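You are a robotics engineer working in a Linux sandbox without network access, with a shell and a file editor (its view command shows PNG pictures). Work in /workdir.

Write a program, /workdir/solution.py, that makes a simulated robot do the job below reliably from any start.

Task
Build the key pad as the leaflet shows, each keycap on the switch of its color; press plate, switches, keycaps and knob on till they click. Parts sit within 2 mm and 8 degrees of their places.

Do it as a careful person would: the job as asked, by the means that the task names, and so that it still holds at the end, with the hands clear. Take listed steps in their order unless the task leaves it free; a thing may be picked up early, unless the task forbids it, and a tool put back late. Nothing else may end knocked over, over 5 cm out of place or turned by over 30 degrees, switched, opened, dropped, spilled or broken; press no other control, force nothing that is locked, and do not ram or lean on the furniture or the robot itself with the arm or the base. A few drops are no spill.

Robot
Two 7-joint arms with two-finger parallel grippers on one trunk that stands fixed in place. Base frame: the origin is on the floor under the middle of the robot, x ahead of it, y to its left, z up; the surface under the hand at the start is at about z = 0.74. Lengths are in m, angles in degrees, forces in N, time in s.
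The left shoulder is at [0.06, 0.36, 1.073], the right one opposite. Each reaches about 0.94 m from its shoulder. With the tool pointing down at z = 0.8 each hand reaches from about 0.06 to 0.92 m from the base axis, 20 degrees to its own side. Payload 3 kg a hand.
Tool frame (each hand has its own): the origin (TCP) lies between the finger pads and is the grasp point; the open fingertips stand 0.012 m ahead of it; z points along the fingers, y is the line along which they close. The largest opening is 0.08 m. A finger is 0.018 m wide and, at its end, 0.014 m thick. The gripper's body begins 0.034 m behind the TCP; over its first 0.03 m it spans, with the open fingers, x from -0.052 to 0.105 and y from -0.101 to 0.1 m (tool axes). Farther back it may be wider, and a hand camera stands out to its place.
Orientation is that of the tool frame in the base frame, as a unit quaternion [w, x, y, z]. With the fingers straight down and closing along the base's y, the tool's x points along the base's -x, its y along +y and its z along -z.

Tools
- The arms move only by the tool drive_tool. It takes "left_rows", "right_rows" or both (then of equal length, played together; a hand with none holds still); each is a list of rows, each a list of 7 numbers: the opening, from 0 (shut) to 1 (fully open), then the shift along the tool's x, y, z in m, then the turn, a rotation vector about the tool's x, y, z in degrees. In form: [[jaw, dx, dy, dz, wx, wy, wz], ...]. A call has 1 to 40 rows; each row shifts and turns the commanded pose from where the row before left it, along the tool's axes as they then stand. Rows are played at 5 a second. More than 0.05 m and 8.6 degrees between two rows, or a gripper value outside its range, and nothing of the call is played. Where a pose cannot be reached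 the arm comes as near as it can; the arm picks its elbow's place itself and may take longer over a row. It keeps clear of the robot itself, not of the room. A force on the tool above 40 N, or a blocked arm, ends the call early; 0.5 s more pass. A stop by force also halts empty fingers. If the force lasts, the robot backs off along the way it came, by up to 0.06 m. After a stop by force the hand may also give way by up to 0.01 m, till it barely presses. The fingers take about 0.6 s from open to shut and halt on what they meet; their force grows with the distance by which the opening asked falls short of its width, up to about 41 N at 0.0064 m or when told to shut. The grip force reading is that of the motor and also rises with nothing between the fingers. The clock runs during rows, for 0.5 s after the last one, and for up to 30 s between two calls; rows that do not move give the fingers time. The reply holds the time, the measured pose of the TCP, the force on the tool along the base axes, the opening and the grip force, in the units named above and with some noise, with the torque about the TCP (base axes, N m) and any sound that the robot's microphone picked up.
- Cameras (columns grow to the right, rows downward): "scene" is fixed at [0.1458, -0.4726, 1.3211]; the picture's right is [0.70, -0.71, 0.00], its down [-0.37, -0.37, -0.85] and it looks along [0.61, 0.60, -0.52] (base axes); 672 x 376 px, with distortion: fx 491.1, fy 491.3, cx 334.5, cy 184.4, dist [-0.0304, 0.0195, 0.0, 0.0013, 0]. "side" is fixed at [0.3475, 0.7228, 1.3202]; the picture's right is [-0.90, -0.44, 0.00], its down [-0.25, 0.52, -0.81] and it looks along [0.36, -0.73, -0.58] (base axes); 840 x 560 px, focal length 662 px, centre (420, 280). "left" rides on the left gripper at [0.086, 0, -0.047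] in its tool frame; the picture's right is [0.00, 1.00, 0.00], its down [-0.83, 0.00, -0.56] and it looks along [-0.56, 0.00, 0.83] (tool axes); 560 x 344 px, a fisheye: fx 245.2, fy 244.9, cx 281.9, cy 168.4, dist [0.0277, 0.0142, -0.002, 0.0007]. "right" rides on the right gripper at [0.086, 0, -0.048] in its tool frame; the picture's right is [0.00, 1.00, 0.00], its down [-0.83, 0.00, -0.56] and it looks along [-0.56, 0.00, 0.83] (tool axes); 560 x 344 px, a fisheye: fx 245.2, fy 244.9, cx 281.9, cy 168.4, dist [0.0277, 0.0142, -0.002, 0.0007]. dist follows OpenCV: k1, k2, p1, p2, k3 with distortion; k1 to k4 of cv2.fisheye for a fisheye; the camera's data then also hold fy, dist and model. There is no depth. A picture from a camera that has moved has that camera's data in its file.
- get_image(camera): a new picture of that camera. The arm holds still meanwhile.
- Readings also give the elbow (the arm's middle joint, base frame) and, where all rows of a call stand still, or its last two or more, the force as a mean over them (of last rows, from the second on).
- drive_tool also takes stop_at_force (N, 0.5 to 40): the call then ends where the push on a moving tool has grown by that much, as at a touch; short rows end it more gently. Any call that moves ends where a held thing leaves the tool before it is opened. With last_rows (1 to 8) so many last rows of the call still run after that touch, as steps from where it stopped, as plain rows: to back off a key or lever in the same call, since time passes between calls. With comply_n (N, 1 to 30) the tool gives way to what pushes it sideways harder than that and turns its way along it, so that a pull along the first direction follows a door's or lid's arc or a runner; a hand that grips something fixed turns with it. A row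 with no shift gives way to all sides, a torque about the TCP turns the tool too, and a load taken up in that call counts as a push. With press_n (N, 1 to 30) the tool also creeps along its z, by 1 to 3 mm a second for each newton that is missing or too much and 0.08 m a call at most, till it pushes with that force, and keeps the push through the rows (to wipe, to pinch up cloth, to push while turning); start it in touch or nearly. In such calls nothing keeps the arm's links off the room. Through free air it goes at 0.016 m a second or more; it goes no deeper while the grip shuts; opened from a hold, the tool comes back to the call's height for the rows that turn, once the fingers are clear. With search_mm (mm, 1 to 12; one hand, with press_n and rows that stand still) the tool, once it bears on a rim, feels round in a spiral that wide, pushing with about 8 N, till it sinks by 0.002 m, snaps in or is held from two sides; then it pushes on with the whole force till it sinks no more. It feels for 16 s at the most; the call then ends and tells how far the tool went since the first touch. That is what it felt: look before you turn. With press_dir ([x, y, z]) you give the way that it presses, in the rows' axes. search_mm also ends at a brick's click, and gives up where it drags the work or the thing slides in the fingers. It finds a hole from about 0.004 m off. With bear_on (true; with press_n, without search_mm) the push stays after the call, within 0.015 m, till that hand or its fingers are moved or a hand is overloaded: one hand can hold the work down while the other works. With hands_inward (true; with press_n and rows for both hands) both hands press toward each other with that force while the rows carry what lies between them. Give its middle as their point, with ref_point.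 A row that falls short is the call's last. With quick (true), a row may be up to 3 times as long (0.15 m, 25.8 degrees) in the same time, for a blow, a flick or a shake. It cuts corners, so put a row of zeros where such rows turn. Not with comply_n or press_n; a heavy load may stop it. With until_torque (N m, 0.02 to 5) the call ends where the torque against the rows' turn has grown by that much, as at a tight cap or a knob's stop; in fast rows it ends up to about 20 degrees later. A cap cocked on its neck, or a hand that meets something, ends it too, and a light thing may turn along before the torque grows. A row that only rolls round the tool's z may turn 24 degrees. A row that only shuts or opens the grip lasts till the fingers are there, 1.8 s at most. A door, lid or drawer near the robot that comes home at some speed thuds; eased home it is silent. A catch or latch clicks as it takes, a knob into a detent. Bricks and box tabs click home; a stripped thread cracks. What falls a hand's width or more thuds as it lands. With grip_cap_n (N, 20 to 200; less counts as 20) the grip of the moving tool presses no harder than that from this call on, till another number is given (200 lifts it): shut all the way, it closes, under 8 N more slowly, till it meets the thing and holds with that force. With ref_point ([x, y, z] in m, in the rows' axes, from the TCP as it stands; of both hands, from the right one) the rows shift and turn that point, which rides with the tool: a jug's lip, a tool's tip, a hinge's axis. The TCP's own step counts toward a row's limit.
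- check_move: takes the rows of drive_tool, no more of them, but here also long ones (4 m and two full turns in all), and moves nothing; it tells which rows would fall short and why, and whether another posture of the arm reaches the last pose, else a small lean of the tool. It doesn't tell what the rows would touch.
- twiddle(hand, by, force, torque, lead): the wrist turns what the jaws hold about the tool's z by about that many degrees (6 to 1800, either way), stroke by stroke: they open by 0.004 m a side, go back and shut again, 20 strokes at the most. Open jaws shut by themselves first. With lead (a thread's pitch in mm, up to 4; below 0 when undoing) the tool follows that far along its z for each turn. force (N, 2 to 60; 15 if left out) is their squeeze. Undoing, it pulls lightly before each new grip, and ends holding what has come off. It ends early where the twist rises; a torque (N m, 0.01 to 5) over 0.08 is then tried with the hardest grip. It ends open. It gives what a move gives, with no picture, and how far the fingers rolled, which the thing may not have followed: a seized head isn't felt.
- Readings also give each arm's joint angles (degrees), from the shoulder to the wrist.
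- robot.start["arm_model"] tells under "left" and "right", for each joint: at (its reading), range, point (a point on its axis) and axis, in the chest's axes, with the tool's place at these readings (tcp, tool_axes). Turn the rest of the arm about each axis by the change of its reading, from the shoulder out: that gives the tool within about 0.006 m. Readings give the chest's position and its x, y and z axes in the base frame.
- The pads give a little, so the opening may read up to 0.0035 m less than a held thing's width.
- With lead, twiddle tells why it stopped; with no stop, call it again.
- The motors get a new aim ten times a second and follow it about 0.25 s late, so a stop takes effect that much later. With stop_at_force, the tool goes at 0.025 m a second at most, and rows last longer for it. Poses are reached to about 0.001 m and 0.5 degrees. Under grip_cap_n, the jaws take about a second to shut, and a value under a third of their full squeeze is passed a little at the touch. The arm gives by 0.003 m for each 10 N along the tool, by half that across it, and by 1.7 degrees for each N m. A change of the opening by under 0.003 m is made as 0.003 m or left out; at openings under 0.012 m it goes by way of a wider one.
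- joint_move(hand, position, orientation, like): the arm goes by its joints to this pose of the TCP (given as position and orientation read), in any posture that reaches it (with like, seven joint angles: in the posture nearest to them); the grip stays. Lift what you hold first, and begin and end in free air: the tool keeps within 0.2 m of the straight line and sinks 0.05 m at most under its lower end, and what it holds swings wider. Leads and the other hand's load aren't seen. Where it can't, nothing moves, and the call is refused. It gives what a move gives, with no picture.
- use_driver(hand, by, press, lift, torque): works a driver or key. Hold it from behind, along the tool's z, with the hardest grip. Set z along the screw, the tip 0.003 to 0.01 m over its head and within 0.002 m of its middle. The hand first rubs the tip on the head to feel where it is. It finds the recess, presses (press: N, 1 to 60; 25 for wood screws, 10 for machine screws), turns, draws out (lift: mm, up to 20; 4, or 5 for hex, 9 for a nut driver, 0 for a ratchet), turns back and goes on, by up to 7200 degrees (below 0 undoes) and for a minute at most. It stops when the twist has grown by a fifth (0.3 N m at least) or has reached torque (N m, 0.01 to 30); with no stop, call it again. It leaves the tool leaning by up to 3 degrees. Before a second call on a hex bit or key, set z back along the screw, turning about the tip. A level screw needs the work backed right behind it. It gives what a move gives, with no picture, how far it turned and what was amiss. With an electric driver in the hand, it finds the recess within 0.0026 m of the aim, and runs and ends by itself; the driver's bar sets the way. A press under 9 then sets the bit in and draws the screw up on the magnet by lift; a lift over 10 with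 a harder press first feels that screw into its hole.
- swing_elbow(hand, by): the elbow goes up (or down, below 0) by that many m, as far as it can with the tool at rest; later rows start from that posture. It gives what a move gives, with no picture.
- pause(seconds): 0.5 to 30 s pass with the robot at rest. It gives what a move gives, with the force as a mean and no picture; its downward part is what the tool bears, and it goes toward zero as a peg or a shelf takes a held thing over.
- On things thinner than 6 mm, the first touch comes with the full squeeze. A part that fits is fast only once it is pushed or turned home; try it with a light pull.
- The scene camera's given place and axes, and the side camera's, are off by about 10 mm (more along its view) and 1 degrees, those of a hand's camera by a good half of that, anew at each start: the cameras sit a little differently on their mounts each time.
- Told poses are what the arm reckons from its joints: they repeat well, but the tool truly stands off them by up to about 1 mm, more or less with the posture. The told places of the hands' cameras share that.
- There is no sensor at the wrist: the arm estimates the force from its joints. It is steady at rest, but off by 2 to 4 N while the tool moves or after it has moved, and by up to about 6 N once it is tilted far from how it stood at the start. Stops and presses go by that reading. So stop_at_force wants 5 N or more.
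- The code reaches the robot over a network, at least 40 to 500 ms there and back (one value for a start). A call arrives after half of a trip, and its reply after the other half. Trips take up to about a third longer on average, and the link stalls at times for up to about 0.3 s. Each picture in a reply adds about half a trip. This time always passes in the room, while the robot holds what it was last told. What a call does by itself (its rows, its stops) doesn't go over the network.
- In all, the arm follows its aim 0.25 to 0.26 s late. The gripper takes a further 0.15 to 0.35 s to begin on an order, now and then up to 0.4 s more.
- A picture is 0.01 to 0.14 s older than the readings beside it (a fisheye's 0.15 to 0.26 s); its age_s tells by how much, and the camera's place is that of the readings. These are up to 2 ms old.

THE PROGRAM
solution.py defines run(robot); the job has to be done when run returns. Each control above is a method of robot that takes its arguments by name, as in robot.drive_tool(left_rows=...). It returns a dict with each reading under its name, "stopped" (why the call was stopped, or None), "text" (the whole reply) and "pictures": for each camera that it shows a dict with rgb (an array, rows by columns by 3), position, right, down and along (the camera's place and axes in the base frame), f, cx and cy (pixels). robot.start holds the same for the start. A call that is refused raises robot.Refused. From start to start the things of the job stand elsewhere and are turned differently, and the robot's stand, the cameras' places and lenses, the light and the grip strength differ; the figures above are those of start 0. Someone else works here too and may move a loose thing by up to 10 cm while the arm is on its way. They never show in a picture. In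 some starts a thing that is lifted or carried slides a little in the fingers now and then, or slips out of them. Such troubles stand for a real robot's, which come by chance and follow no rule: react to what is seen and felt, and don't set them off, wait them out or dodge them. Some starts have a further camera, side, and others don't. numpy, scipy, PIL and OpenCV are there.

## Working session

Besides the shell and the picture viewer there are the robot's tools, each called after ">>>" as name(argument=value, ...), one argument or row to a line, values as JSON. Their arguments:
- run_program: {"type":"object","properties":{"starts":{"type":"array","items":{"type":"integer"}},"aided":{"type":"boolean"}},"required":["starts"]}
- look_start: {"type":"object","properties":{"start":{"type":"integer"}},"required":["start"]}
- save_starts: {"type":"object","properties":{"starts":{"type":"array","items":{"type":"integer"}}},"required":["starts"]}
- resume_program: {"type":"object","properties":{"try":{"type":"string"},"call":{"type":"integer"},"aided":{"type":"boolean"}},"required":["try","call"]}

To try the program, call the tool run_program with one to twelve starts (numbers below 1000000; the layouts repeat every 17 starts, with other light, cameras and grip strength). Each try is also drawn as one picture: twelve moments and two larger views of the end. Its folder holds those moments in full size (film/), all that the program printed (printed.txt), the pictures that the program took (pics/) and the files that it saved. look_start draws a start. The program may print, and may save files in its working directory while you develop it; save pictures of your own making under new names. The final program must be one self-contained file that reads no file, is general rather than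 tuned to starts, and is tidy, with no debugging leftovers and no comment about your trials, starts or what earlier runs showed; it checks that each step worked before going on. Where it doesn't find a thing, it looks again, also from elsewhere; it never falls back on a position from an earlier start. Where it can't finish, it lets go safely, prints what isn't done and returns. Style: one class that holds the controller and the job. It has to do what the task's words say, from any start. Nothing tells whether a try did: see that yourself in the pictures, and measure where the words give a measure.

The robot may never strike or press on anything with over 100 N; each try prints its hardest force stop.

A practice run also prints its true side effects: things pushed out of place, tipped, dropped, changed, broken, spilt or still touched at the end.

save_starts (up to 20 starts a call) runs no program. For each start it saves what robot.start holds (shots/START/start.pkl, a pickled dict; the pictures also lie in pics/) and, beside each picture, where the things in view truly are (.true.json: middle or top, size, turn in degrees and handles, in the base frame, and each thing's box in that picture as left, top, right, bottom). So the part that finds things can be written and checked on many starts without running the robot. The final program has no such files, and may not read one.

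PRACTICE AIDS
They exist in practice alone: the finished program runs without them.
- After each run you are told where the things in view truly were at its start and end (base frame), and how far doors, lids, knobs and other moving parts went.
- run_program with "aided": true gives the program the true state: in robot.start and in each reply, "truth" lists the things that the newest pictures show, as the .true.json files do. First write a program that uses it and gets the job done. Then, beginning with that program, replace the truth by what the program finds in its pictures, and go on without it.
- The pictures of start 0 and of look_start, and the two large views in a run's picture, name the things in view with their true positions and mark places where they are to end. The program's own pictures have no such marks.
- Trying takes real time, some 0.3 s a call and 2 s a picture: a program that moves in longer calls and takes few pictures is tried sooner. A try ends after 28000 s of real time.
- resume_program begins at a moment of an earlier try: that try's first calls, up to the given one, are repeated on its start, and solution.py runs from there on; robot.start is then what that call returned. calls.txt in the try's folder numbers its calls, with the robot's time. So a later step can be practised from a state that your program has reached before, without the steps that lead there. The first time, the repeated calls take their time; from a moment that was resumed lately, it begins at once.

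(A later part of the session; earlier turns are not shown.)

```bash
cd /workdir; ls; wc -l src/*; cat mk.sh
```

```text
__pycache__
dev
mk.sh
pics
runs
shots
solution.py
src
start0
v
   471 src/a_geom.py
    91 src/b_search.py
   171 src/c_parts.py
   154 src/d_space.py
   149 src/e_move.py
   233 src/f_look.py
   540 src/g_grasp.py
    94 src/h_job.py
     6 src/z_run.py
  1909 total
#!/bin/bash
# mk.sh [dev files]: builds solution.py from src (+ dev files)
cd /workdir; if [ $# -gt 0 ]; then cat src/[a-y]_*.py dev/logged.py "$@" > solution.py; else cat src/[a-z]_*.py > solution.py; fi; python3 -m py_compile solution.py && wc -l solution.py
```

```bash
cd /workdir; cat src/g_grasp.py
```

```text
    # ------------------------------------------------------------------------ planning

    def seat_of(self, part):
        """The pose in which a part has to end."""
        pad = self.things[self.pad]
        height = FITS[part.kind].seat - (FITS["plate"].seat if self.pad == "plate" else 0)
        place = KEYS[self.colours.index(part.colour)] if part.colour else SHAFT * (part.kind == "knob")
        return placed(body(part.kind, place + height * UP, colour=part.colour), pad)

    def ways_in(self, part):
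        """The ways to put a part in, best first: the axis of the pad that the fingers close along, and a roll about x.

        A finger doesn't fit between two keycaps, unless the hand is rolled to keep that finger high.
        """
        pad = self.things[self.pad]
        place = relative(self.seat_of(part), pad).p
        caps = [np.abs(other.p - place) for other in pad.load if other.kind == part.kind == "keycap"]
        beside, across = (any(apart[axis] < 35 * MM and apart[1 - axis] < MM for apart in caps) for axis in (0, 1))
        return [(0, 0)] * (not beside) + [(1, -ROLL * np.sign(place[1]))] if across else [(1, 0)]

    def seat_pose(self, held):
        """The builder's pose at which what it holds is in its seat, or None if it has none."""
        seat, obstacles, hand = self.seat_of(held), self.obstacles(held.name), relative(body("tool", 0 * UP), held)
        swings = {"board": [0], "plate": [0], "knob": range(0, 360, 10)}.get(held.kind, range(0, 360, 90))
        for axis, roll in self.ways_in(held):
            poses = [placed(hand, body("seat", seat.p, seat.R @ rot("x", roll) @ rot("z", swing))) for swing in swings]
            poses = [pose for pose in poses if abs(pose.R[:, 1] @ seat.R[:, axis]) > 0.95
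                     and self.in_reach(self.builder, pose, obstacles, STRETCH + 0.008)]
            if poses:
                return min(poses, key=lambda pose: abs(posture(self.builder, pose).twist - self.builder.twist.mean()))
        return None

    def can_work_on(self, pad, stretch=STRETCH):
        """Whether the builder can get at all the seats of the pad, in the ways that their keycaps call for."""
        obstacles = self.obstacles(self.pad)
        plain, rolled = ([rot("x", roll) @ pointing(swing) for swing in (0, 180)] for roll in (0, ROLL))
        outer = rolled + [pointing(90), pointing(270)]
        return all(any(self.in_reach(self.builder, placed(body("tool", seat + 34 * MM * UP, R), pad), obstacles, stretch)
                       for R in ways) for seat, ways in zip([*KEYS, SHAFT], [plain] * 3 + [outer, rolled, outer, plain]))

    def plan_grip(self, name, arms):
        """The best way for one of the arms to take a part, or None. If it is square, the builder can fit the part."""
        part, obstacles, around = self.things[name], self.obstacles(name), self.obstacles(name, "table")
        best, floor = None, self.things["table"].p[2] + 0.6 * MM * (part.kind in HEART)
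        options = [(grip.cost + (20 * (not grip.square) if arm is self.builder else 27), grip, arm)
                   for grip, arm in product(grips_of(part), arms)]
        for least, grip, arm in sorted(options, key=lambda option: option[0]):
            if best and least >= best.cost:
                break
            pose, square = body("tool", grip.p, grip.R), grip.square and arm is self.builder
            if is_too_far(arm, pose, STRETCH + 0.006):
                continue
            for play, toll in ((4 * MM, 0), (2.5 * MM, 1), (1.5 * MM, 3)):
                fingers = finger_boxes(pose, grip.width - 2 * MM, grip.span + 2 * play)
                room = clearance(fingers, around, 2.5 * MM)
                cost = least + toll + (2.5 - room / MM) * 2
                if room < 0.6 * MM or lowest(fingers) < floor or (best and cost >= best.cost):
                    continue
                stand = posture(arm, pose)
                cost += abs(stand.twist - arm.twist.mean()) / 100 + 30 * max(stand.stretch - 0.66, 0)
                cost += 10 * (stand.stretch > STRETCH) + 12 * sum(
                    norm(bad.p - pose.p) < 4 * MM and abs(bad.R[:, 1] @ pose.R[:, 1]) > 0.97 for bad in self.bad_grips)
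                if (not self.in_reach(arm, pose, obstacles, STRETCH + 0.006)
                        or square and not self.seat_pose(relative(part, pose))):
                    break
                if not best or cost < best.cost:
                    best = copy(grip)
                    best.arm, best.pose, best.square, best.cost, best.span = arm, pose, square, cost, grip.span + 2 * play
        return best

    def is_handy(self, part, around):
        """Whether the fingers would get round a small part, or at the long edges of a large one, with room to spare."""
        R = rot("z", yaw_of(part.R))
        if part.kind not in HEART:
            return clearance([(part.p + (side * (29 * part.R[:, 1] + 12 * R[:, 1]) + 15 * UP) * MM, R,
                               np.array([16, 12, 15]) * MM) for side in (-1, 1)], around) > 0
        point = np.r_[heart(part)[:2], lowest(boxes_of(part)) + 4.5 * MM + TIP]
        poses = (body("tool", point, R @ pointing(swing) @ rot("y", lean)) for lean in (0, 15, -15) for swing in range(0, 360, 90))
        return any(clearance(finger_boxes(pose, 0, FITS[part.kind].width + 18 * MM), around, 3 * MM) > 1.5 * MM
                   and any(self.in_reach(arm, pose, around) for arm in self.arms) for pose in poses)

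    def ground(self, place):
        """The point of the table, or of a tray's floor, at a place."""
        point = np.array([*place, self.things["table"].p[2]])
        inside = any((np.abs((point - tray.p) @ tray.R) < np.array(TRAY_SHAPE) / 2 * MM).all()
                     for tray in self.things.values() if tray.kind == "tray")
        return point + 4 * MM * inside * UP

    def free_places(self):
        """The places where there is room for what is held; roomy ones, and those on the way to the pad, come first."""
        held, here, around, places = self.arm.held, self.tool().p, self.obstacles("table"), []
        for place in map(self.ground, product(np.arange(0.48, 0.82, 0.012), np.arange(-0.55, 0.55, 0.012))):
            if norm((place - self.arm.shoulder)[:2]) < 0.8 and (held.name == self.todo[0] or norm((place - here)[:2]) > 0.03):
                room = next((room for room in (28, 18, 9) if clearance([box(body("place", place), *slab(
                    *[FITS[held.kind].width / MM / 2 + room] * 2, 2, 30))], around, MM) > 0), None)
                if room:
                    places.append((norm(place - here) + norm(place - self.things[self.pad].p) / 2 - 6 * room * MM, place))
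        return [place for _, place in sorted(places, key=lambda entry: entry[0])]

    def plan_drop(self):
        """The pose at which to set down what is held: as upright as can be, where the next grip on it will be a good one."""
        held, obstacles, around = self.arm.held, self.obstacles(), self.obstacles("table")
        yaw, width, leans = yaw_and_lean(self.tool().R)[0], FITS[held.kind].width, rightings(held)
        lying = tilt_of(TOOL_DOWN @ rot("y", leans[0]) @ held.R) > 45

        def can_retake(place, pose, arms, slants, stretch):
            part = placed(held, pose)
            facing = yaw_and_lean(pose.R)[0] if held.kind in HEART else yaw_of(part.R)
            grips = (body("tool", place + 16 * MM * UP, pointing(facing + swing) @ rot("y", slant)) for slant in slants
                     for swing in range(0, 360, 90 if held.kind in HEART and not lying else 180))
            return any(self.in_reach(arm, grip, obstacles, stretch)
                       and clearance(finger_boxes(grip, width, width + 16 * MM), around) > 0
                       for grip in grips if not lying or grip.R[:2, 2] @ part.R[:2, 2] < 0.1 for arm in arms)

        # Who is to take it next, at which leans, and how far the arms may stretch: from the best case to the worst.
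        best = LEANS if lying else [0]
        cases = [([self.builder], best, STRETCH - 0.01), ([self.builder], best, STRETCH + 0.003),
                 (self.arms, best, STRETCH) if lying else ([self.builder], (-22, 22), STRETCH), (self.arms, [0], STRETCH)]
        for lean, (arms, slants, stretch), place in product(leans[:13:4], cases, self.free_places()):
            if min(norm((place - arm.shoulder)[:2]) for arm in arms) > 0.8 + 0.08 * any(slants):
                continue
            for swing in (0, 30, -30, 60, -60, 90, -90, 135, -135, 180):
                pose = body("tool", 0 * UP, pointing(yaw + swing) @ rot("y", lean))
                pose.p = place - placed(held, pose).p
                pose.p[2] += place[2] + 0.5 * MM - lowest(self.front_boxes(pose, 12 * MM))
                if (self.in_reach(self.arm, pose, obstacles, stretch) and can_retake(place, pose, arms, slants, stretch)
                        and clearance(self.front_boxes(raised(pose, 6 * MM), 12 * MM), around) > 4 * MM):
                    return pose
        raise RuntimeError("there is no free place to set it down")

    def slides(self, thing, suits):
        """The ways in which a thing can be slid to a place that suits; short ones tend to come first."""
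        around, small, ways = self.obstacles(thing.name, "table"), thing.kind in HEART, []
        lift = (1 if small else 3) * MM
        least = min(clearance(boxes_of(raised(thing, lift)), around), 0) - 0.7 * lift
        for angle in range(0, 360, 10 if small else 15):
            way = (rot("z", yaw_of(thing.R)) if small else thing.R) @ rot("z", angle)[:, 0]
            way[2] = max(way[2], 0)
            for distance in np.arange(1, 40) * 4 * MM:
                moved = body(thing.kind, thing.p + way * distance, thing.R)
                if clearance(boxes_of(raised(moved, lift)), around) < least or way[2] * distance > 12 * MM:
                    break
                # A small part turns square to the fingers that push it.
                moved.R = rot("z", wrap(angle, 90) * small) @ moved.R
                if distance > 15 * MM and suits(moved):
                    ways.append(way * distance)
                    break
        return sorted(ways, key=lambda way: norm(way) * self.chance.uniform(1, 2))

    def plan_shove(self, part):
        """An arm, a pose of its shut fingers beside a small part, and a way to push it to a handy place; or None."""
        around, obstacles, own = self.obstacles(part.name, "table"), self.obstacles(part.name), boxes_of(part)
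        ways = self.slides(part, lambda moved: self.is_handy(moved, around))
        arms = sorted(self.arms, key=lambda arm: arm is not self.arm)
        leans = [0 * UP] + [np.radians(lean) * axis for lean in (11, 20) for axis in ring(0 * UP, 1, 0, 8)[1]]

        def gap(pose, way, boxes):
            return clearance(finger_boxes(body("tool", pose.p + way, pose.R), 0, 0), boxes, 3 * MM)

        for lean, arm, way, swing in product(leans, arms, ways, (0, 180, 90, 270)):
            R, ahead = pointing(heading(way) + swing, lean), unit(way)
            if not self.in_reach(arm, body("tool", heart(part) - 15 * MM * ahead - TIP * R[:, 2], R), obstacles):
                continue
            for aside, height in product((0, 4, -4, 8, -8), (2, 6.2)):
                pose = body("tool", heart(part) + (np.cross(UP, ahead) * aside - 14 * ahead) * MM - TIP * R[:, 2], R)
                pose.p[2] += lowest(own) + height * MM - lowest(finger_boxes(pose, 0, 0))
                while gap(pose, 0, stack(own)) < 2 * MM:
                    pose.p -= 2 * MM * ahead
                if gap(pose, 10 * MM * ahead, stack(own)) < -2.5 * MM and all(
                        gap(pose, step, around) > 0.5 * MM and self.in_reach(arm, body("tool", pose.p + step, R), obstacles)
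                        for step in np.outer(np.linspace(0, 1.15, 6), way)):
                    return arm, pose, way
        return None

    def plan_drag(self, name, suits, arm):
        """Where to put an arm's fingers on a thing and which way to go to slide it to a place that suits, or None."""
        thing, around, obstacles = self.things[name], self.obstacles(name, "table"), self.obstacles(name)
        small = thing.kind in HEART
        # If there is no other way, a small part is rolled over what is low enough.
        ways = self.slides(thing, suits) or small and self.slides(raised(thing, 11 * MM), suits)
        middle, R, half = boxes_of(thing)[0]
        top = middle + (np.abs(R[2]) @ half - 2 * MM if small else half[2]) * UP
        if not ways:
            return None
        spots = [(top, (x, y, 0)) for x in (0, 4, -4, 7, -7) for y in (7, -7, 11, -11)]
        if name == "base":
            spots = [(thing.p + post + 23.5 * MM * UP, (0, 0, 0)) for post in POSTS @ R.T]
        outward, jaw = heading(top - arm.shoulder), PINCH * (name == "base")

        def is_clear(pose, way):
            pose = body("tool", pose.p + way - 3 * MM * small * UP, pose.R)
            return (clearance(finger_boxes(pose, 0, jaw), around, MM) > 0.5 * MM
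                    and self.in_reach(arm, pose, obstacles, STRETCH + 0.006))

        leans = [(0, 0), *product((10, 18, 26), (0, 15, -15, 45, -45, 90, -90, 135, -135, 180))]
        for (lean, aside), swing in product(leans, (0, 180, 90, 270, 45, 135, 225, 315)):
            R = pointing(outward + swing, -np.radians(lean) * rot("z", outward + aside)[:, 1])
            poses = [body("tool", spot + R @ offset * MM - TIP * R[:, 2], R) for spot, offset in spots]
            overhangs = [spots[0][0][2] - lowest(finger_boxes(pose, 0, 0)) for pose in poses]
            poses = [raised(pose, overhang) for pose, overhang in zip(poses, overhangs) if overhang < 3.5 * MM or not small]
            poses = [pose for pose in poses if is_clear(pose, 0)]
            for way in ways:
                for pose in sorted(poses, key=lambda pose: -pose.p @ way * (name == "base")):
                    if all(is_clear(pose, way * share) for share in (1, 0.8, 0.6, 0.4, 0.2)):
                        return pose, way * [1, 1, 0]
        return None

    # ------------------------------------------------------------------------ handling

    def lower(self, goal):
        """Feels its way down to a pose; gives how far above it the hand has stayed."""
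        for _ in range(2):
            before = self.tool().p[2]
            if not self.go(goal, 2 * MM, stop_at_force=7) or before - self.tool().p[2] < 1 * MM:
                break
        return self.tool().p[2] - goal.p[2]

    def pick(self, name, grip, views):
        """Takes a part and lifts it."""
        part = self.things[name]
        hand = relative(grip.pose, part)
        self.arm.jaw = grip.span / OPENING
        self.travel(raised(grip.pose, 32 * MM))
        last = self.look()
        check = copy(part)
        fit([check], [last], (2, 2, 0.3, 0, 0, 1), self.others(name))
        if check.score < 0.4 and part.kind in HEART:
            raise RuntimeError(f"the {name} is not where it was")
< truncated lines 230-250 >
... else 3), False
        self.shift(24 * MM * UP, step=6 * MM)
        self.set_jaw(0, 3)
        if self.width() < 0.6 * grip.width:
            self.note_loss()

    def shove(self, name):
        """Pushes a small part from the side to a place where it is easy to take; tells whether it can."""
        plan = self.things[name].kind in HEART and self.plan_shove(self.things[name])
        if not plan:
            return False
        arm, pose, way = plan
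        self.engage(arm)
        self.arm.jaw = 0
        self.travel(raised(pose, 25 * MM), rest=6)
        self.settle(raised(pose, 10 * MM))
        self.lower(raised(pose, -3 * MM))
        self.shift(2 * MM * UP)
        self.shift(way + 5 * MM * unit(way), step=3 * MM, stop_at_force=12)
        self.shift(-3 * MM * unit(way))
        self.shift(30 * MM * UP, step=7 * MM)
        self.things[name].p += way
        return True

    def drag(self, name, suits, arm):
        """Slides a part by its top, or the base by a post, to a place that suits; tells whether the arm can."""
        plan = self.plan_drag(name, suits, arm)
        if not plan:
            return False
        pose, way = plan
        self.engage(arm)
        self.arm.jaw = PINCH / OPENING * (name == "base")
        self.travel(raised(pose, 30 * MM), rest=6)
        if name == "base":
            self.lower(pose)
            self.set_jaw(0)
            self.shift(way + MM * UP, step=4 * MM, stop_at_force=15)
            self.set_jaw(PINCH)
        elif self.lower(raised(pose, -8 * MM)) < 1 * MM:
            raise RuntimeError(f"the fingers have missed the {name}")
        elif self.things[name].kind in HEART:
            self.shift(-2 * MM * UP)
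            self.shift(way, step=3 * MM)
        else:
            self.shift(way, step=3 * MM, press_n=5, press_dir=(-UP @ pose.R).tolist())
        self.shift(35 * MM * UP, step=7 * MM)
        self.things[name].p += way
        return True

    def move_base(self, away_from=None):
        """Slides the base to a place where the builder can work on it, well away from a part that lies against it."""
        self.use(self.builder)
        yaw, around = heading(self.things["base"].p - self.arm.shoulder), self.obstacles("base", "table")
        if away_from or self.sight("base", (10, 0, 120), yaw) and not self.can_work_on(self.things["base"]):
            if not self.drag("base", lambda base: self.can_work_on(base, STRETCH - 0.01) and (
                    clearance(boxes_of(base), stack(boxes_of(away_from)), 0.1) > 50 * MM if away_from
                    else clearance(boxes_of(base), around) > 10 * MM), self.builder):
                raise RuntimeError("there is no better place for the base")
            self.locate("base", yaw)

    def make_room(self, name):
        """Frees a part that the fingers can't get at: by sliding it or the base, or by taking a neighbour away."""
        part, around = self.things[name], self.obstacles(name, "table")

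        def distance(thing):
            return min(norm((thing.p - arm.shoulder)[:2]) for arm in self.arms)

        if self.shove(name):
            return
        aims = [lambda moved: self.is_handy(moved, around)]
        aims += [lambda moved: distance(moved) < distance(part) - 0.012] * (part.kind in HEART)
        near = [other for other in self.things.values() if other.kind in HEART and other.name != name
                and norm(other.p - part.p) < 45 * MM and self.plan_grip(other.name, self.arms)]
        arms = sorted(self.arms, key=lambda arm: arm is not self.arm)
        if near and name == self.todo[0]:
            self.take(min(near, key=lambda other: norm(other.p - part.p)).name)
        elif not any(self.drag(name, aim, arm) for aim, arm in product(aims, arms)):
            if self.pad != "base":
                raise RuntimeError(f"there is no way to take hold of the {name}")
            self.move_base(part)

    def take(self, name):
        """Looks at a part and picks it up; if there is no room for the fingers, it makes room."""
        part, planned = self.things[name], self.plan_grip(name, self.arms)
        self.engage(planned.arm if planned else min(self.arms, key=lambda arm: norm(arm.shoulder - part.p)))
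        yaw = yaw_and_lean(planned.pose.R)[0] if planned else heading(part.p - self.arm.shoulder)
        self.arm.jaw = 0.45 if part.kind in HEART else 1.0
        views = self.inspect(name, yaw) if part.kind in HEART else self.locate(name, yaw)
        if not views:
            return self.hunt(name)
        if (name == self.todo[0] and part.kind != "switch" and self.arm is self.builder and not self.doubted
                and self.is_seated(name, views)):
            return self.finish(name)
        grip, best = self.plan_grip(name, [self.arm]), self.plan_grip(name, self.arms)
        self.tries += 1
        if self.tries > 4 or not planned and not best:
            self.tries = 0
            self.make_room(name)
        elif best and best.awkward and self.tries < 3 and self.shove(name):
            return
        elif grip and (grip.square or grip.cost < best.cost + 8):
            self.pick(name, grip, views)

    def release(self, play=5 * MM):
        """Opens the fingers a little and draws them up; the part stays."""
        part, self.arm.held = placed(self.arm.held, self.tool()), None
        self.set_jaw(self.width() + play, 4)
        self.shift(28 * MM * UP, step=7 * MM)
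        return part

    def set_down(self):
        pose = self.plan_drop()
        self.travel(raised(pose, 22 * MM))
        self.lower(pose)
        part = self.release(11 * MM)
        self.things[part.name] = part

    def spare_clicks(self):
        """How many more parts have clicked home than count as fitted; below 0 if one of these has come loose."""
        fitted = sum(part.kind not in ("base", "board") for part in with_load(self.things[self.pad]))
        return self.clicks - self.pops - fitted

    def push(self, seated, stride=2, most=np.inf):
        """Presses down toward a pose by strides (mm), up to a click or a force, then eases off; tells whether it clicked.

        If a part has come loose before, the first click may be its own, so the push goes on.
        """
        self.play([], 2)
        start, idle, clicks, total = self.tool().p, self.force(), self.clicks, np.zeros(3)
        while total[2] > -0.045:
            height, load = self.tool().p[2] - seated.p[2], self.force() - idle
            if (self.clicks > clicks and (self.spare_clicks() > 0 or norm(self.force()) > 32)
                    or height < -4 * MM or norm(load) > min(most, 18 if height > 6 * MM else most)):
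                break
            step = np.r_[np.round(load[:2] / 4), -stride if norm(self.force()) < 33 else -1] * MM
            total += step
            if self.shift(step):
                return self.clicks > clicks
        self.shift(self.tool().p - start - total, step=4 * MM)
        return self.clicks > clicks

    def pose_at(self, seat, place):
        """The upright pose that closes across the pad and has the fingertips at a place (mm) in a seat's frame."""
        point, obstacles = seat.p + seat.R @ place * MM + TIP * UP, self.obstacles()
        return min((body("tool", point, pointing(yaw_of(seat.R) + swing)) for swing in (0, 180)), key=lambda pose: (
            not self.in_reach(self.arm, pose, obstacles), norm(turn_of(pose.R.T @ self.tool().R))))

    def square_up(self):
        """Pinches the long edges of plate and board together at both ends, which centres the loose board.

        A board that bears against the side of its posts can jump out of its seat when the pad is pressed.
        """
        seat, width = self.seat_of(body("plate", 0 * UP)), FITS["plate"].width
        self.arm.jaw = (width + 12 * MM) / OPENING
        for pose in sorted((self.pose_at(seat, (x, 0, -8)) for x in (-44, 46)), key=lambda pose: norm(pose.p - self.tool().p)):
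            self.travel(raised(pose, 22 * MM), rest=5)
            if self.lower(pose) < 1.5 * MM:
                self.set_jaw(width - 3 * MM)
                self.set_jaw(width + 12 * MM)
            self.shift(22 * MM * UP, step=7 * MM)

    def correct_height(self, error):
        """A touch has shown that everything lies higher than the hand's camera makes out."""
        self.arm.mount[:3] -= error * self.arm.view.tool.R[:, 2] @ self.arm.view.told_R
        self.arm.level += error
        for thing in self.things.values():
            thing.p = thing.p + error * UP

    def press(self, part):
        """Presses a part home with the shut fingertips on its top; tells whether it has clicked."""
        pose = self.pose_at(self.seat_of(part), (0, 0, BULK[part.kind][0][1][2]))
        self.arm.jaw = 0
        self.travel(raised(pose, 20 * MM), rest=6)
        self.settle(raised(pose, (4 + 10 * (part.kind == "knob")) * MM))
        if part.kind != "plate":
            self.lower(raised(pose, 1 * MM))
        # A sudden load on the plate can jolt the loose board under it out of its seat.
        clicked = self.push(pose, 1 if part.kind == "plate" else 2)
        if clicked and part.kind == "plate":
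            self.correct_height(np.clip(self.tool().p[2] - pose.p[2], -2 * MM, 2 * MM))
        self.shift(28 * MM * UP, step=7 * MM)
        return clicked

    def feel_in(self, pose, rolled):
        """Lowers the held part into its seat, rubbing it lightly round on a rim; tells whether it has sunk in.

        A rolled keycap sinks too little to tell by, so it is always rubbed round.
        """
        sizes, small, clicks = FITS[self.arm.held.kind], self.arm.held.kind in HEART, self.clicks
        depth = pose.p[2] + sizes.caught - 3 * MM
        self.settle(raised(pose, sizes.clear + 2 * MM * rolled))
        for radius in (1, 2, 0) if rolled else (1, 1, 2, 2, 1, 0):
            stopped = self.shift((depth - self.tool().p[2]) * UP, step=(1 + small) * MM, stop_at_force=5 + 2 * small)
            tool = self.tool()
            ease = 0 if stopped else round(tool.p[2] - depth, 3)
            sunk = self.clicks > clicks or tool.p[2] - pose.p[2] < sizes.caught and not rolled
            if sunk or not radius:
                break
            circle = [(0, 0), *np.round(ring(0 * UP, radius * 1.1, 0, 8 * radius)[0][:, :2], 3), (radius * MM, 0), (0, 0)]
            self.play([body("tool", tool.p + [x, y, ease - MM], tool.R) for x, y in circle], 1)
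        if ease:
            self.shift(ease * UP)
        return sunk or rolled

    def check_hold(self, view):
        """Measures how the part lies in the fingers, as it may have slid."""
        held, view = self.arm.held, Record(**{**vars(view), "blocks": blinds(view.tool, self.width())})
        tries = [placed(body(held.kind, held.p + [x * MM, 0, 0], held.R, held.colour), view.tool)
                 for x in (0, -3, 3, -6, 6, -9, 9, -12, 12)]
        for part in tries:
            fit([part], [view], (1.5, 1.5, 1.5, 4, 4, 2), (), (8, 5, 3, 2, 1.5))
        part = max(tries, key=lambda part: part.score)
        seen = relative(part, view.tool)
        if held.kind not in HEART:
            if part.score < 0.7:
                raise RuntimeError(f"it is not plain to see how the {held.name} is held")
            held.p, held.R = seen.p, seen.R
        return seen, part.score

    def aim(self):
        pose = self.seat_pose(self.arm.held)
        if not pose:
            raise RuntimeError(f"the seat of the {self.arm.held.name} is out of reach")
        return pose

    def line_up(self):
        """Brings the held part over its seat and looks at both; gives the hand's pose with the part seated."""
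        for again in range(3):
            pose, views = self.aim(), []
            if self.pad == "base" or again:
                side = np.sign((pose.p - self.tool().p) @ pose.R[:, 1]) * (-1) ** again
                views = [self.sight(self.pad, (10, 100 * side, 65), yaw_and_lean(pose.R)[0])]
            self.travel(raised(self.aim(), 35 * MM))
            views.append(self.look())
            self.check_hold(views[-1])
            if self.track(self.pad, views):
                return self.aim()
        raise RuntimeError("the pad is not where it was")

    def is_seated(self, name, views):
        """Whether the views show that a part lies in its seat, pressed home or not."""
        part, small = self.things[name], self.things[name].kind in HEART
        if norm(part.p - self.seat_of(part).p) > 15 * MM or small and not self.track(self.pad, views):
            return False
        off = relative(part, self.seat_of(part))
        if not small:
            return off.p[2] < FITS[name].caught and tilt_of(part.R) < 1.1 and abs(yaw_of(off.R)) < 8
        return (norm(off.p[:2]) < 2 * MM and off.p[2] < FITS[part.kind].caught + 0.8 * MM and tilt_of(off.R) < 12
                and (name == "knob" or abs(wrap(yaw_of(off.R), 90)) < 8))

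    def note_fitted(self, name):
        """From now on a part belongs to the pad."""
        seat, pad = self.seat_of(self.things.pop(name)), self.things[self.pad]
        if name == "plate":
            seat.load = [relative(part, seat) for part in with_load(self.things.pop("base"))]
            self.things[name], self.pad = seat, name
        else:
            pad.load = pad.load + [relative(seat, pad)]
        self.todo.remove(name)

    def finish(self, name):
        """Presses home a part that lies in its seat. The board only lies on the posts."""
        part, pad = self.things[name], self.things[self.pad]
        if part.kind not in HEART:
            pad.p, pad.R = np.r_[part.p[:2], pad.p[2]], rot("z", yaw_of(part.R))
        if name == "plate":
            self.square_up()
        if name != "board" and not self.press(part) and self.spare_clicks() < 1:
            raise RuntimeError(f"the {name} doesn't click in")
        self.note_fitted(name)

    def insert(self):
        """Puts the held part into its seat. If it doesn't click in from the fingers, it is left lying there."""
        held, sizes, clicks = self.arm.held, FITS[self.arm.held.kind], self.clicks
        held.chances -= 1
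        pose = self.line_up()
        rolled = held.kind == "keycap" and tilt_of(placed(held, pose).R) > ROLL / 2
        sunk = self.feel_in(pose, rolled)
        if rolled:
            # This centres the keycap on its stem. Any deeper, the finger would be wedged against the next keycap.
            self.push(pose, most=11)
        elif held.kind in HEART and (self.clicks == clicks or self.spare_clicks() < 1):
            sunk = self.push(pose) or held.kind != "switch" and self.tool().p[2] - pose.p[2] < sizes.caught
        if not sunk:
            held.refused = True
            raise RuntimeError(f"the {held.name} doesn't go in")
        self.things[held.name] = self.release({"keycap": 2, "switch": 3.4}.get(held.kind, 6) * MM)
        if self.clicks > clicks:
            self.note_fitted(held.name)
        elif rolled:
            self.things[held.name].R = self.seat_of(held).R
```

```bash
cd /workdir; sed -n 222,256p src/g_grasp.py; cat src/h_job.py src/z_run.py
```

```text
        hand = relative(grip.pose, part)
        self.arm.jaw = grip.span / OPENING
        self.travel(raised(grip.pose, 32 * MM))
        last = self.look()
        check = copy(part)
        fit([check], [last], (2, 2, 0.3, 0, 0, 1), self.others(name))
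        if check.score < 0.4 and part.kind in HEART:
            raise RuntimeError(f"the {name} is not where it was")
        fit([part], views + [last], (1, 1, 1, 0, 0, 2), self.others(name), (3, 2, 1.5))
        pose = placed(hand, part)
        self.bad_grips.append(pose)
        self.settle(raised(pose, 12 * MM))
        standing = part.kind in HEART and tilt_of(part.R) < 5
        height = lowest(finger_boxes(pose, 0, 0)) - part.p[2]
        deeper = height + 3 * MM if standing else grip.deeper
        touch = self.lower(raised(pose, -deeper)) - deeper
        if touch > 1.5 * MM:
            raise RuntimeError(f"a finger has met something beside the {name}")
        if standing:
            error = (touch + height) * (-2.2 * MM < touch + height < 3.6 * MM)
            part.p[2] += error
            self.settle(raised(pose, error))
        self.set_jaw(grip.width - SQUEEZE, 6)
        if not self.arm.jaw * OPENING + MM < self.width() < grip.width + 1.5 * MM:
            self.set_jaw(grip.span)
            raise RuntimeError(f"the fingers have not taken hold of the {name}")
        self.bad_grips, self.tries, self.doubted = [], 0, False
        self.arm.held = gripped(self.things.pop(name), self.tool(), grip.middle)
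        self.arm.held.chances, self.arm.held.refused = grip.square * (2 if part.kind in HEART else 3), False
        self.shift(24 * MM * UP, step=6 * MM)
        self.set_jaw(0, 3)
        if self.width() < 0.6 * grip.width:
            self.note_loss()

    def shove(self, name):

    # ------------------------------------------------------------------------ the job

    def prepare(self):
        """The builder gets to know its camera, the large parts with their tray, and the table's height."""
        views, name = self.calibrate("plate"), self.arm.name + " tray"
        trays = [body("tray", self.things[name].p, self.things[name].R @ rot("z", swing)) for swing in (0, 90)]
        for tray in trays:
            fit([tray], views, (15, 15, 3, 0.3, 0.3, 4), self.others(name), (24, 16, 12, 8, 5, 3, 2))
        self.things[name] = max(trays, key=lambda tray: tray.score)
        self.things[name].load = [body("ribs", 0 * UP)]
        self.locate("base", heading(self.things["base"].p - self.arm.shoulder))
        self.arm.level = self.things["table"].p[2] = self.things["base"].p[2]

    def orient(self):
        """The base is the same both ways round: the way that suits the arm better is taken."""
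        base, costs = self.things["base"], []
        for _ in range(2):
            base.R = base.R @ rot("z", 180)
            grips = [self.plan_grip(name, self.arms) for name in ("board", "plate")]
            costs.append((sum(grip.cost if grip else 100 for grip in grips) + 60 * (not self.can_work_on(base)), base.R))
        base.R = min(costs, key=lambda cost: cost[0])[1]

    def redo_board(self):
        """The board has to be put on anew: if the plate won't go on, it may have been pushed out of its seat."""
        base = self.things["base"]
        self.things["board"], base.load = with_load(base)[1], []
        self.todo.insert(0, "board")
        self.doubted = True

    def advance(self, name):
        """Makes the next step toward fitting a part: finding, taking, moving or righting it, putting it in."""
        held = self.arm.held
        if held and held.name == name and held.chances:
            self.insert()
        elif held:
            self.set_down()
            if held.name == "plate" and held.refused:
                self.redo_board()
        elif self.pad == "base" and not self.can_work_on(self.things["base"], STRETCH + 0.006):
            self.move_base()
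        elif name in self.things:
            self.take(name)
        else:
            self.hunt(name)

    def review(self, part):
        """Presses a fitted part once more."""
        self.use(self.builder)
        self.locate(self.pad, heading(self.things[self.pad].p - self.arm.shoulder))
        self.press(part)

    def recover(self):
        """Draws the hand up if it is near something."""
        if not self.is_free(self.tool(), self.obstacles(), passing=True):
            self.shift(25 * MM * UP, step=6 * MM)

    def attempt(self, step, *details):
        """Makes a step; tells whether it went well."""
        try:
            step(*details)
            return True
        except (RuntimeError, self.robot.Refused) as trouble:
            print(f"Trouble: {trouble}.")
            if step != self.recover:
                self.attempt(self.recover)
            return False

    def build(self):
        """Follows the leaflet's steps for as long as they succeed."""
        self.attempt(self.survey)
        for step in (self.prepare, self.read_leaflet):
            if not any(self.attempt(step) for _ in range(3)):
                return
        self.orient()
        # Of the second row's keycaps the middle one comes last: that leaves room for the fingers at the outer ones.
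        self.todo = (["board", "plate"] + [f"{colour} switch" for colour in self.colours]
                     + [f"{self.colours[key]} keycap" for key in (0, 1, 2, 3, 5, 4)] + ["knob"])
        while self.todo and self.spent[self.todo[0]] < PATIENCE:
            self.spent[self.todo[0]] += 1
            self.attempt(self.advance, self.todo[0])
        for part in [part for part in self.things[self.pad].load if part.kind in ("keycap", "knob")] * 2:
            if not self.todo and self.spare_clicks() < 0:
                self.attempt(self.review, part)

    def leave(self):
        """Sets down what is still held, clears the hand away and says how the job stands."""
        if self.arm.held:
            self.attempt(self.set_down)
        self.attempt(self.park)
        if self.todo:
            print(f"Not done: {', '.join(self.todo)}.")
        else:
            print("Not done: a part has come loose." if self.spare_clicks() < 0 else "The key pad is built.")


def run(robot):
    builder = KeyPadBuilder(robot)
    builder.build()
    builder.leave()
```

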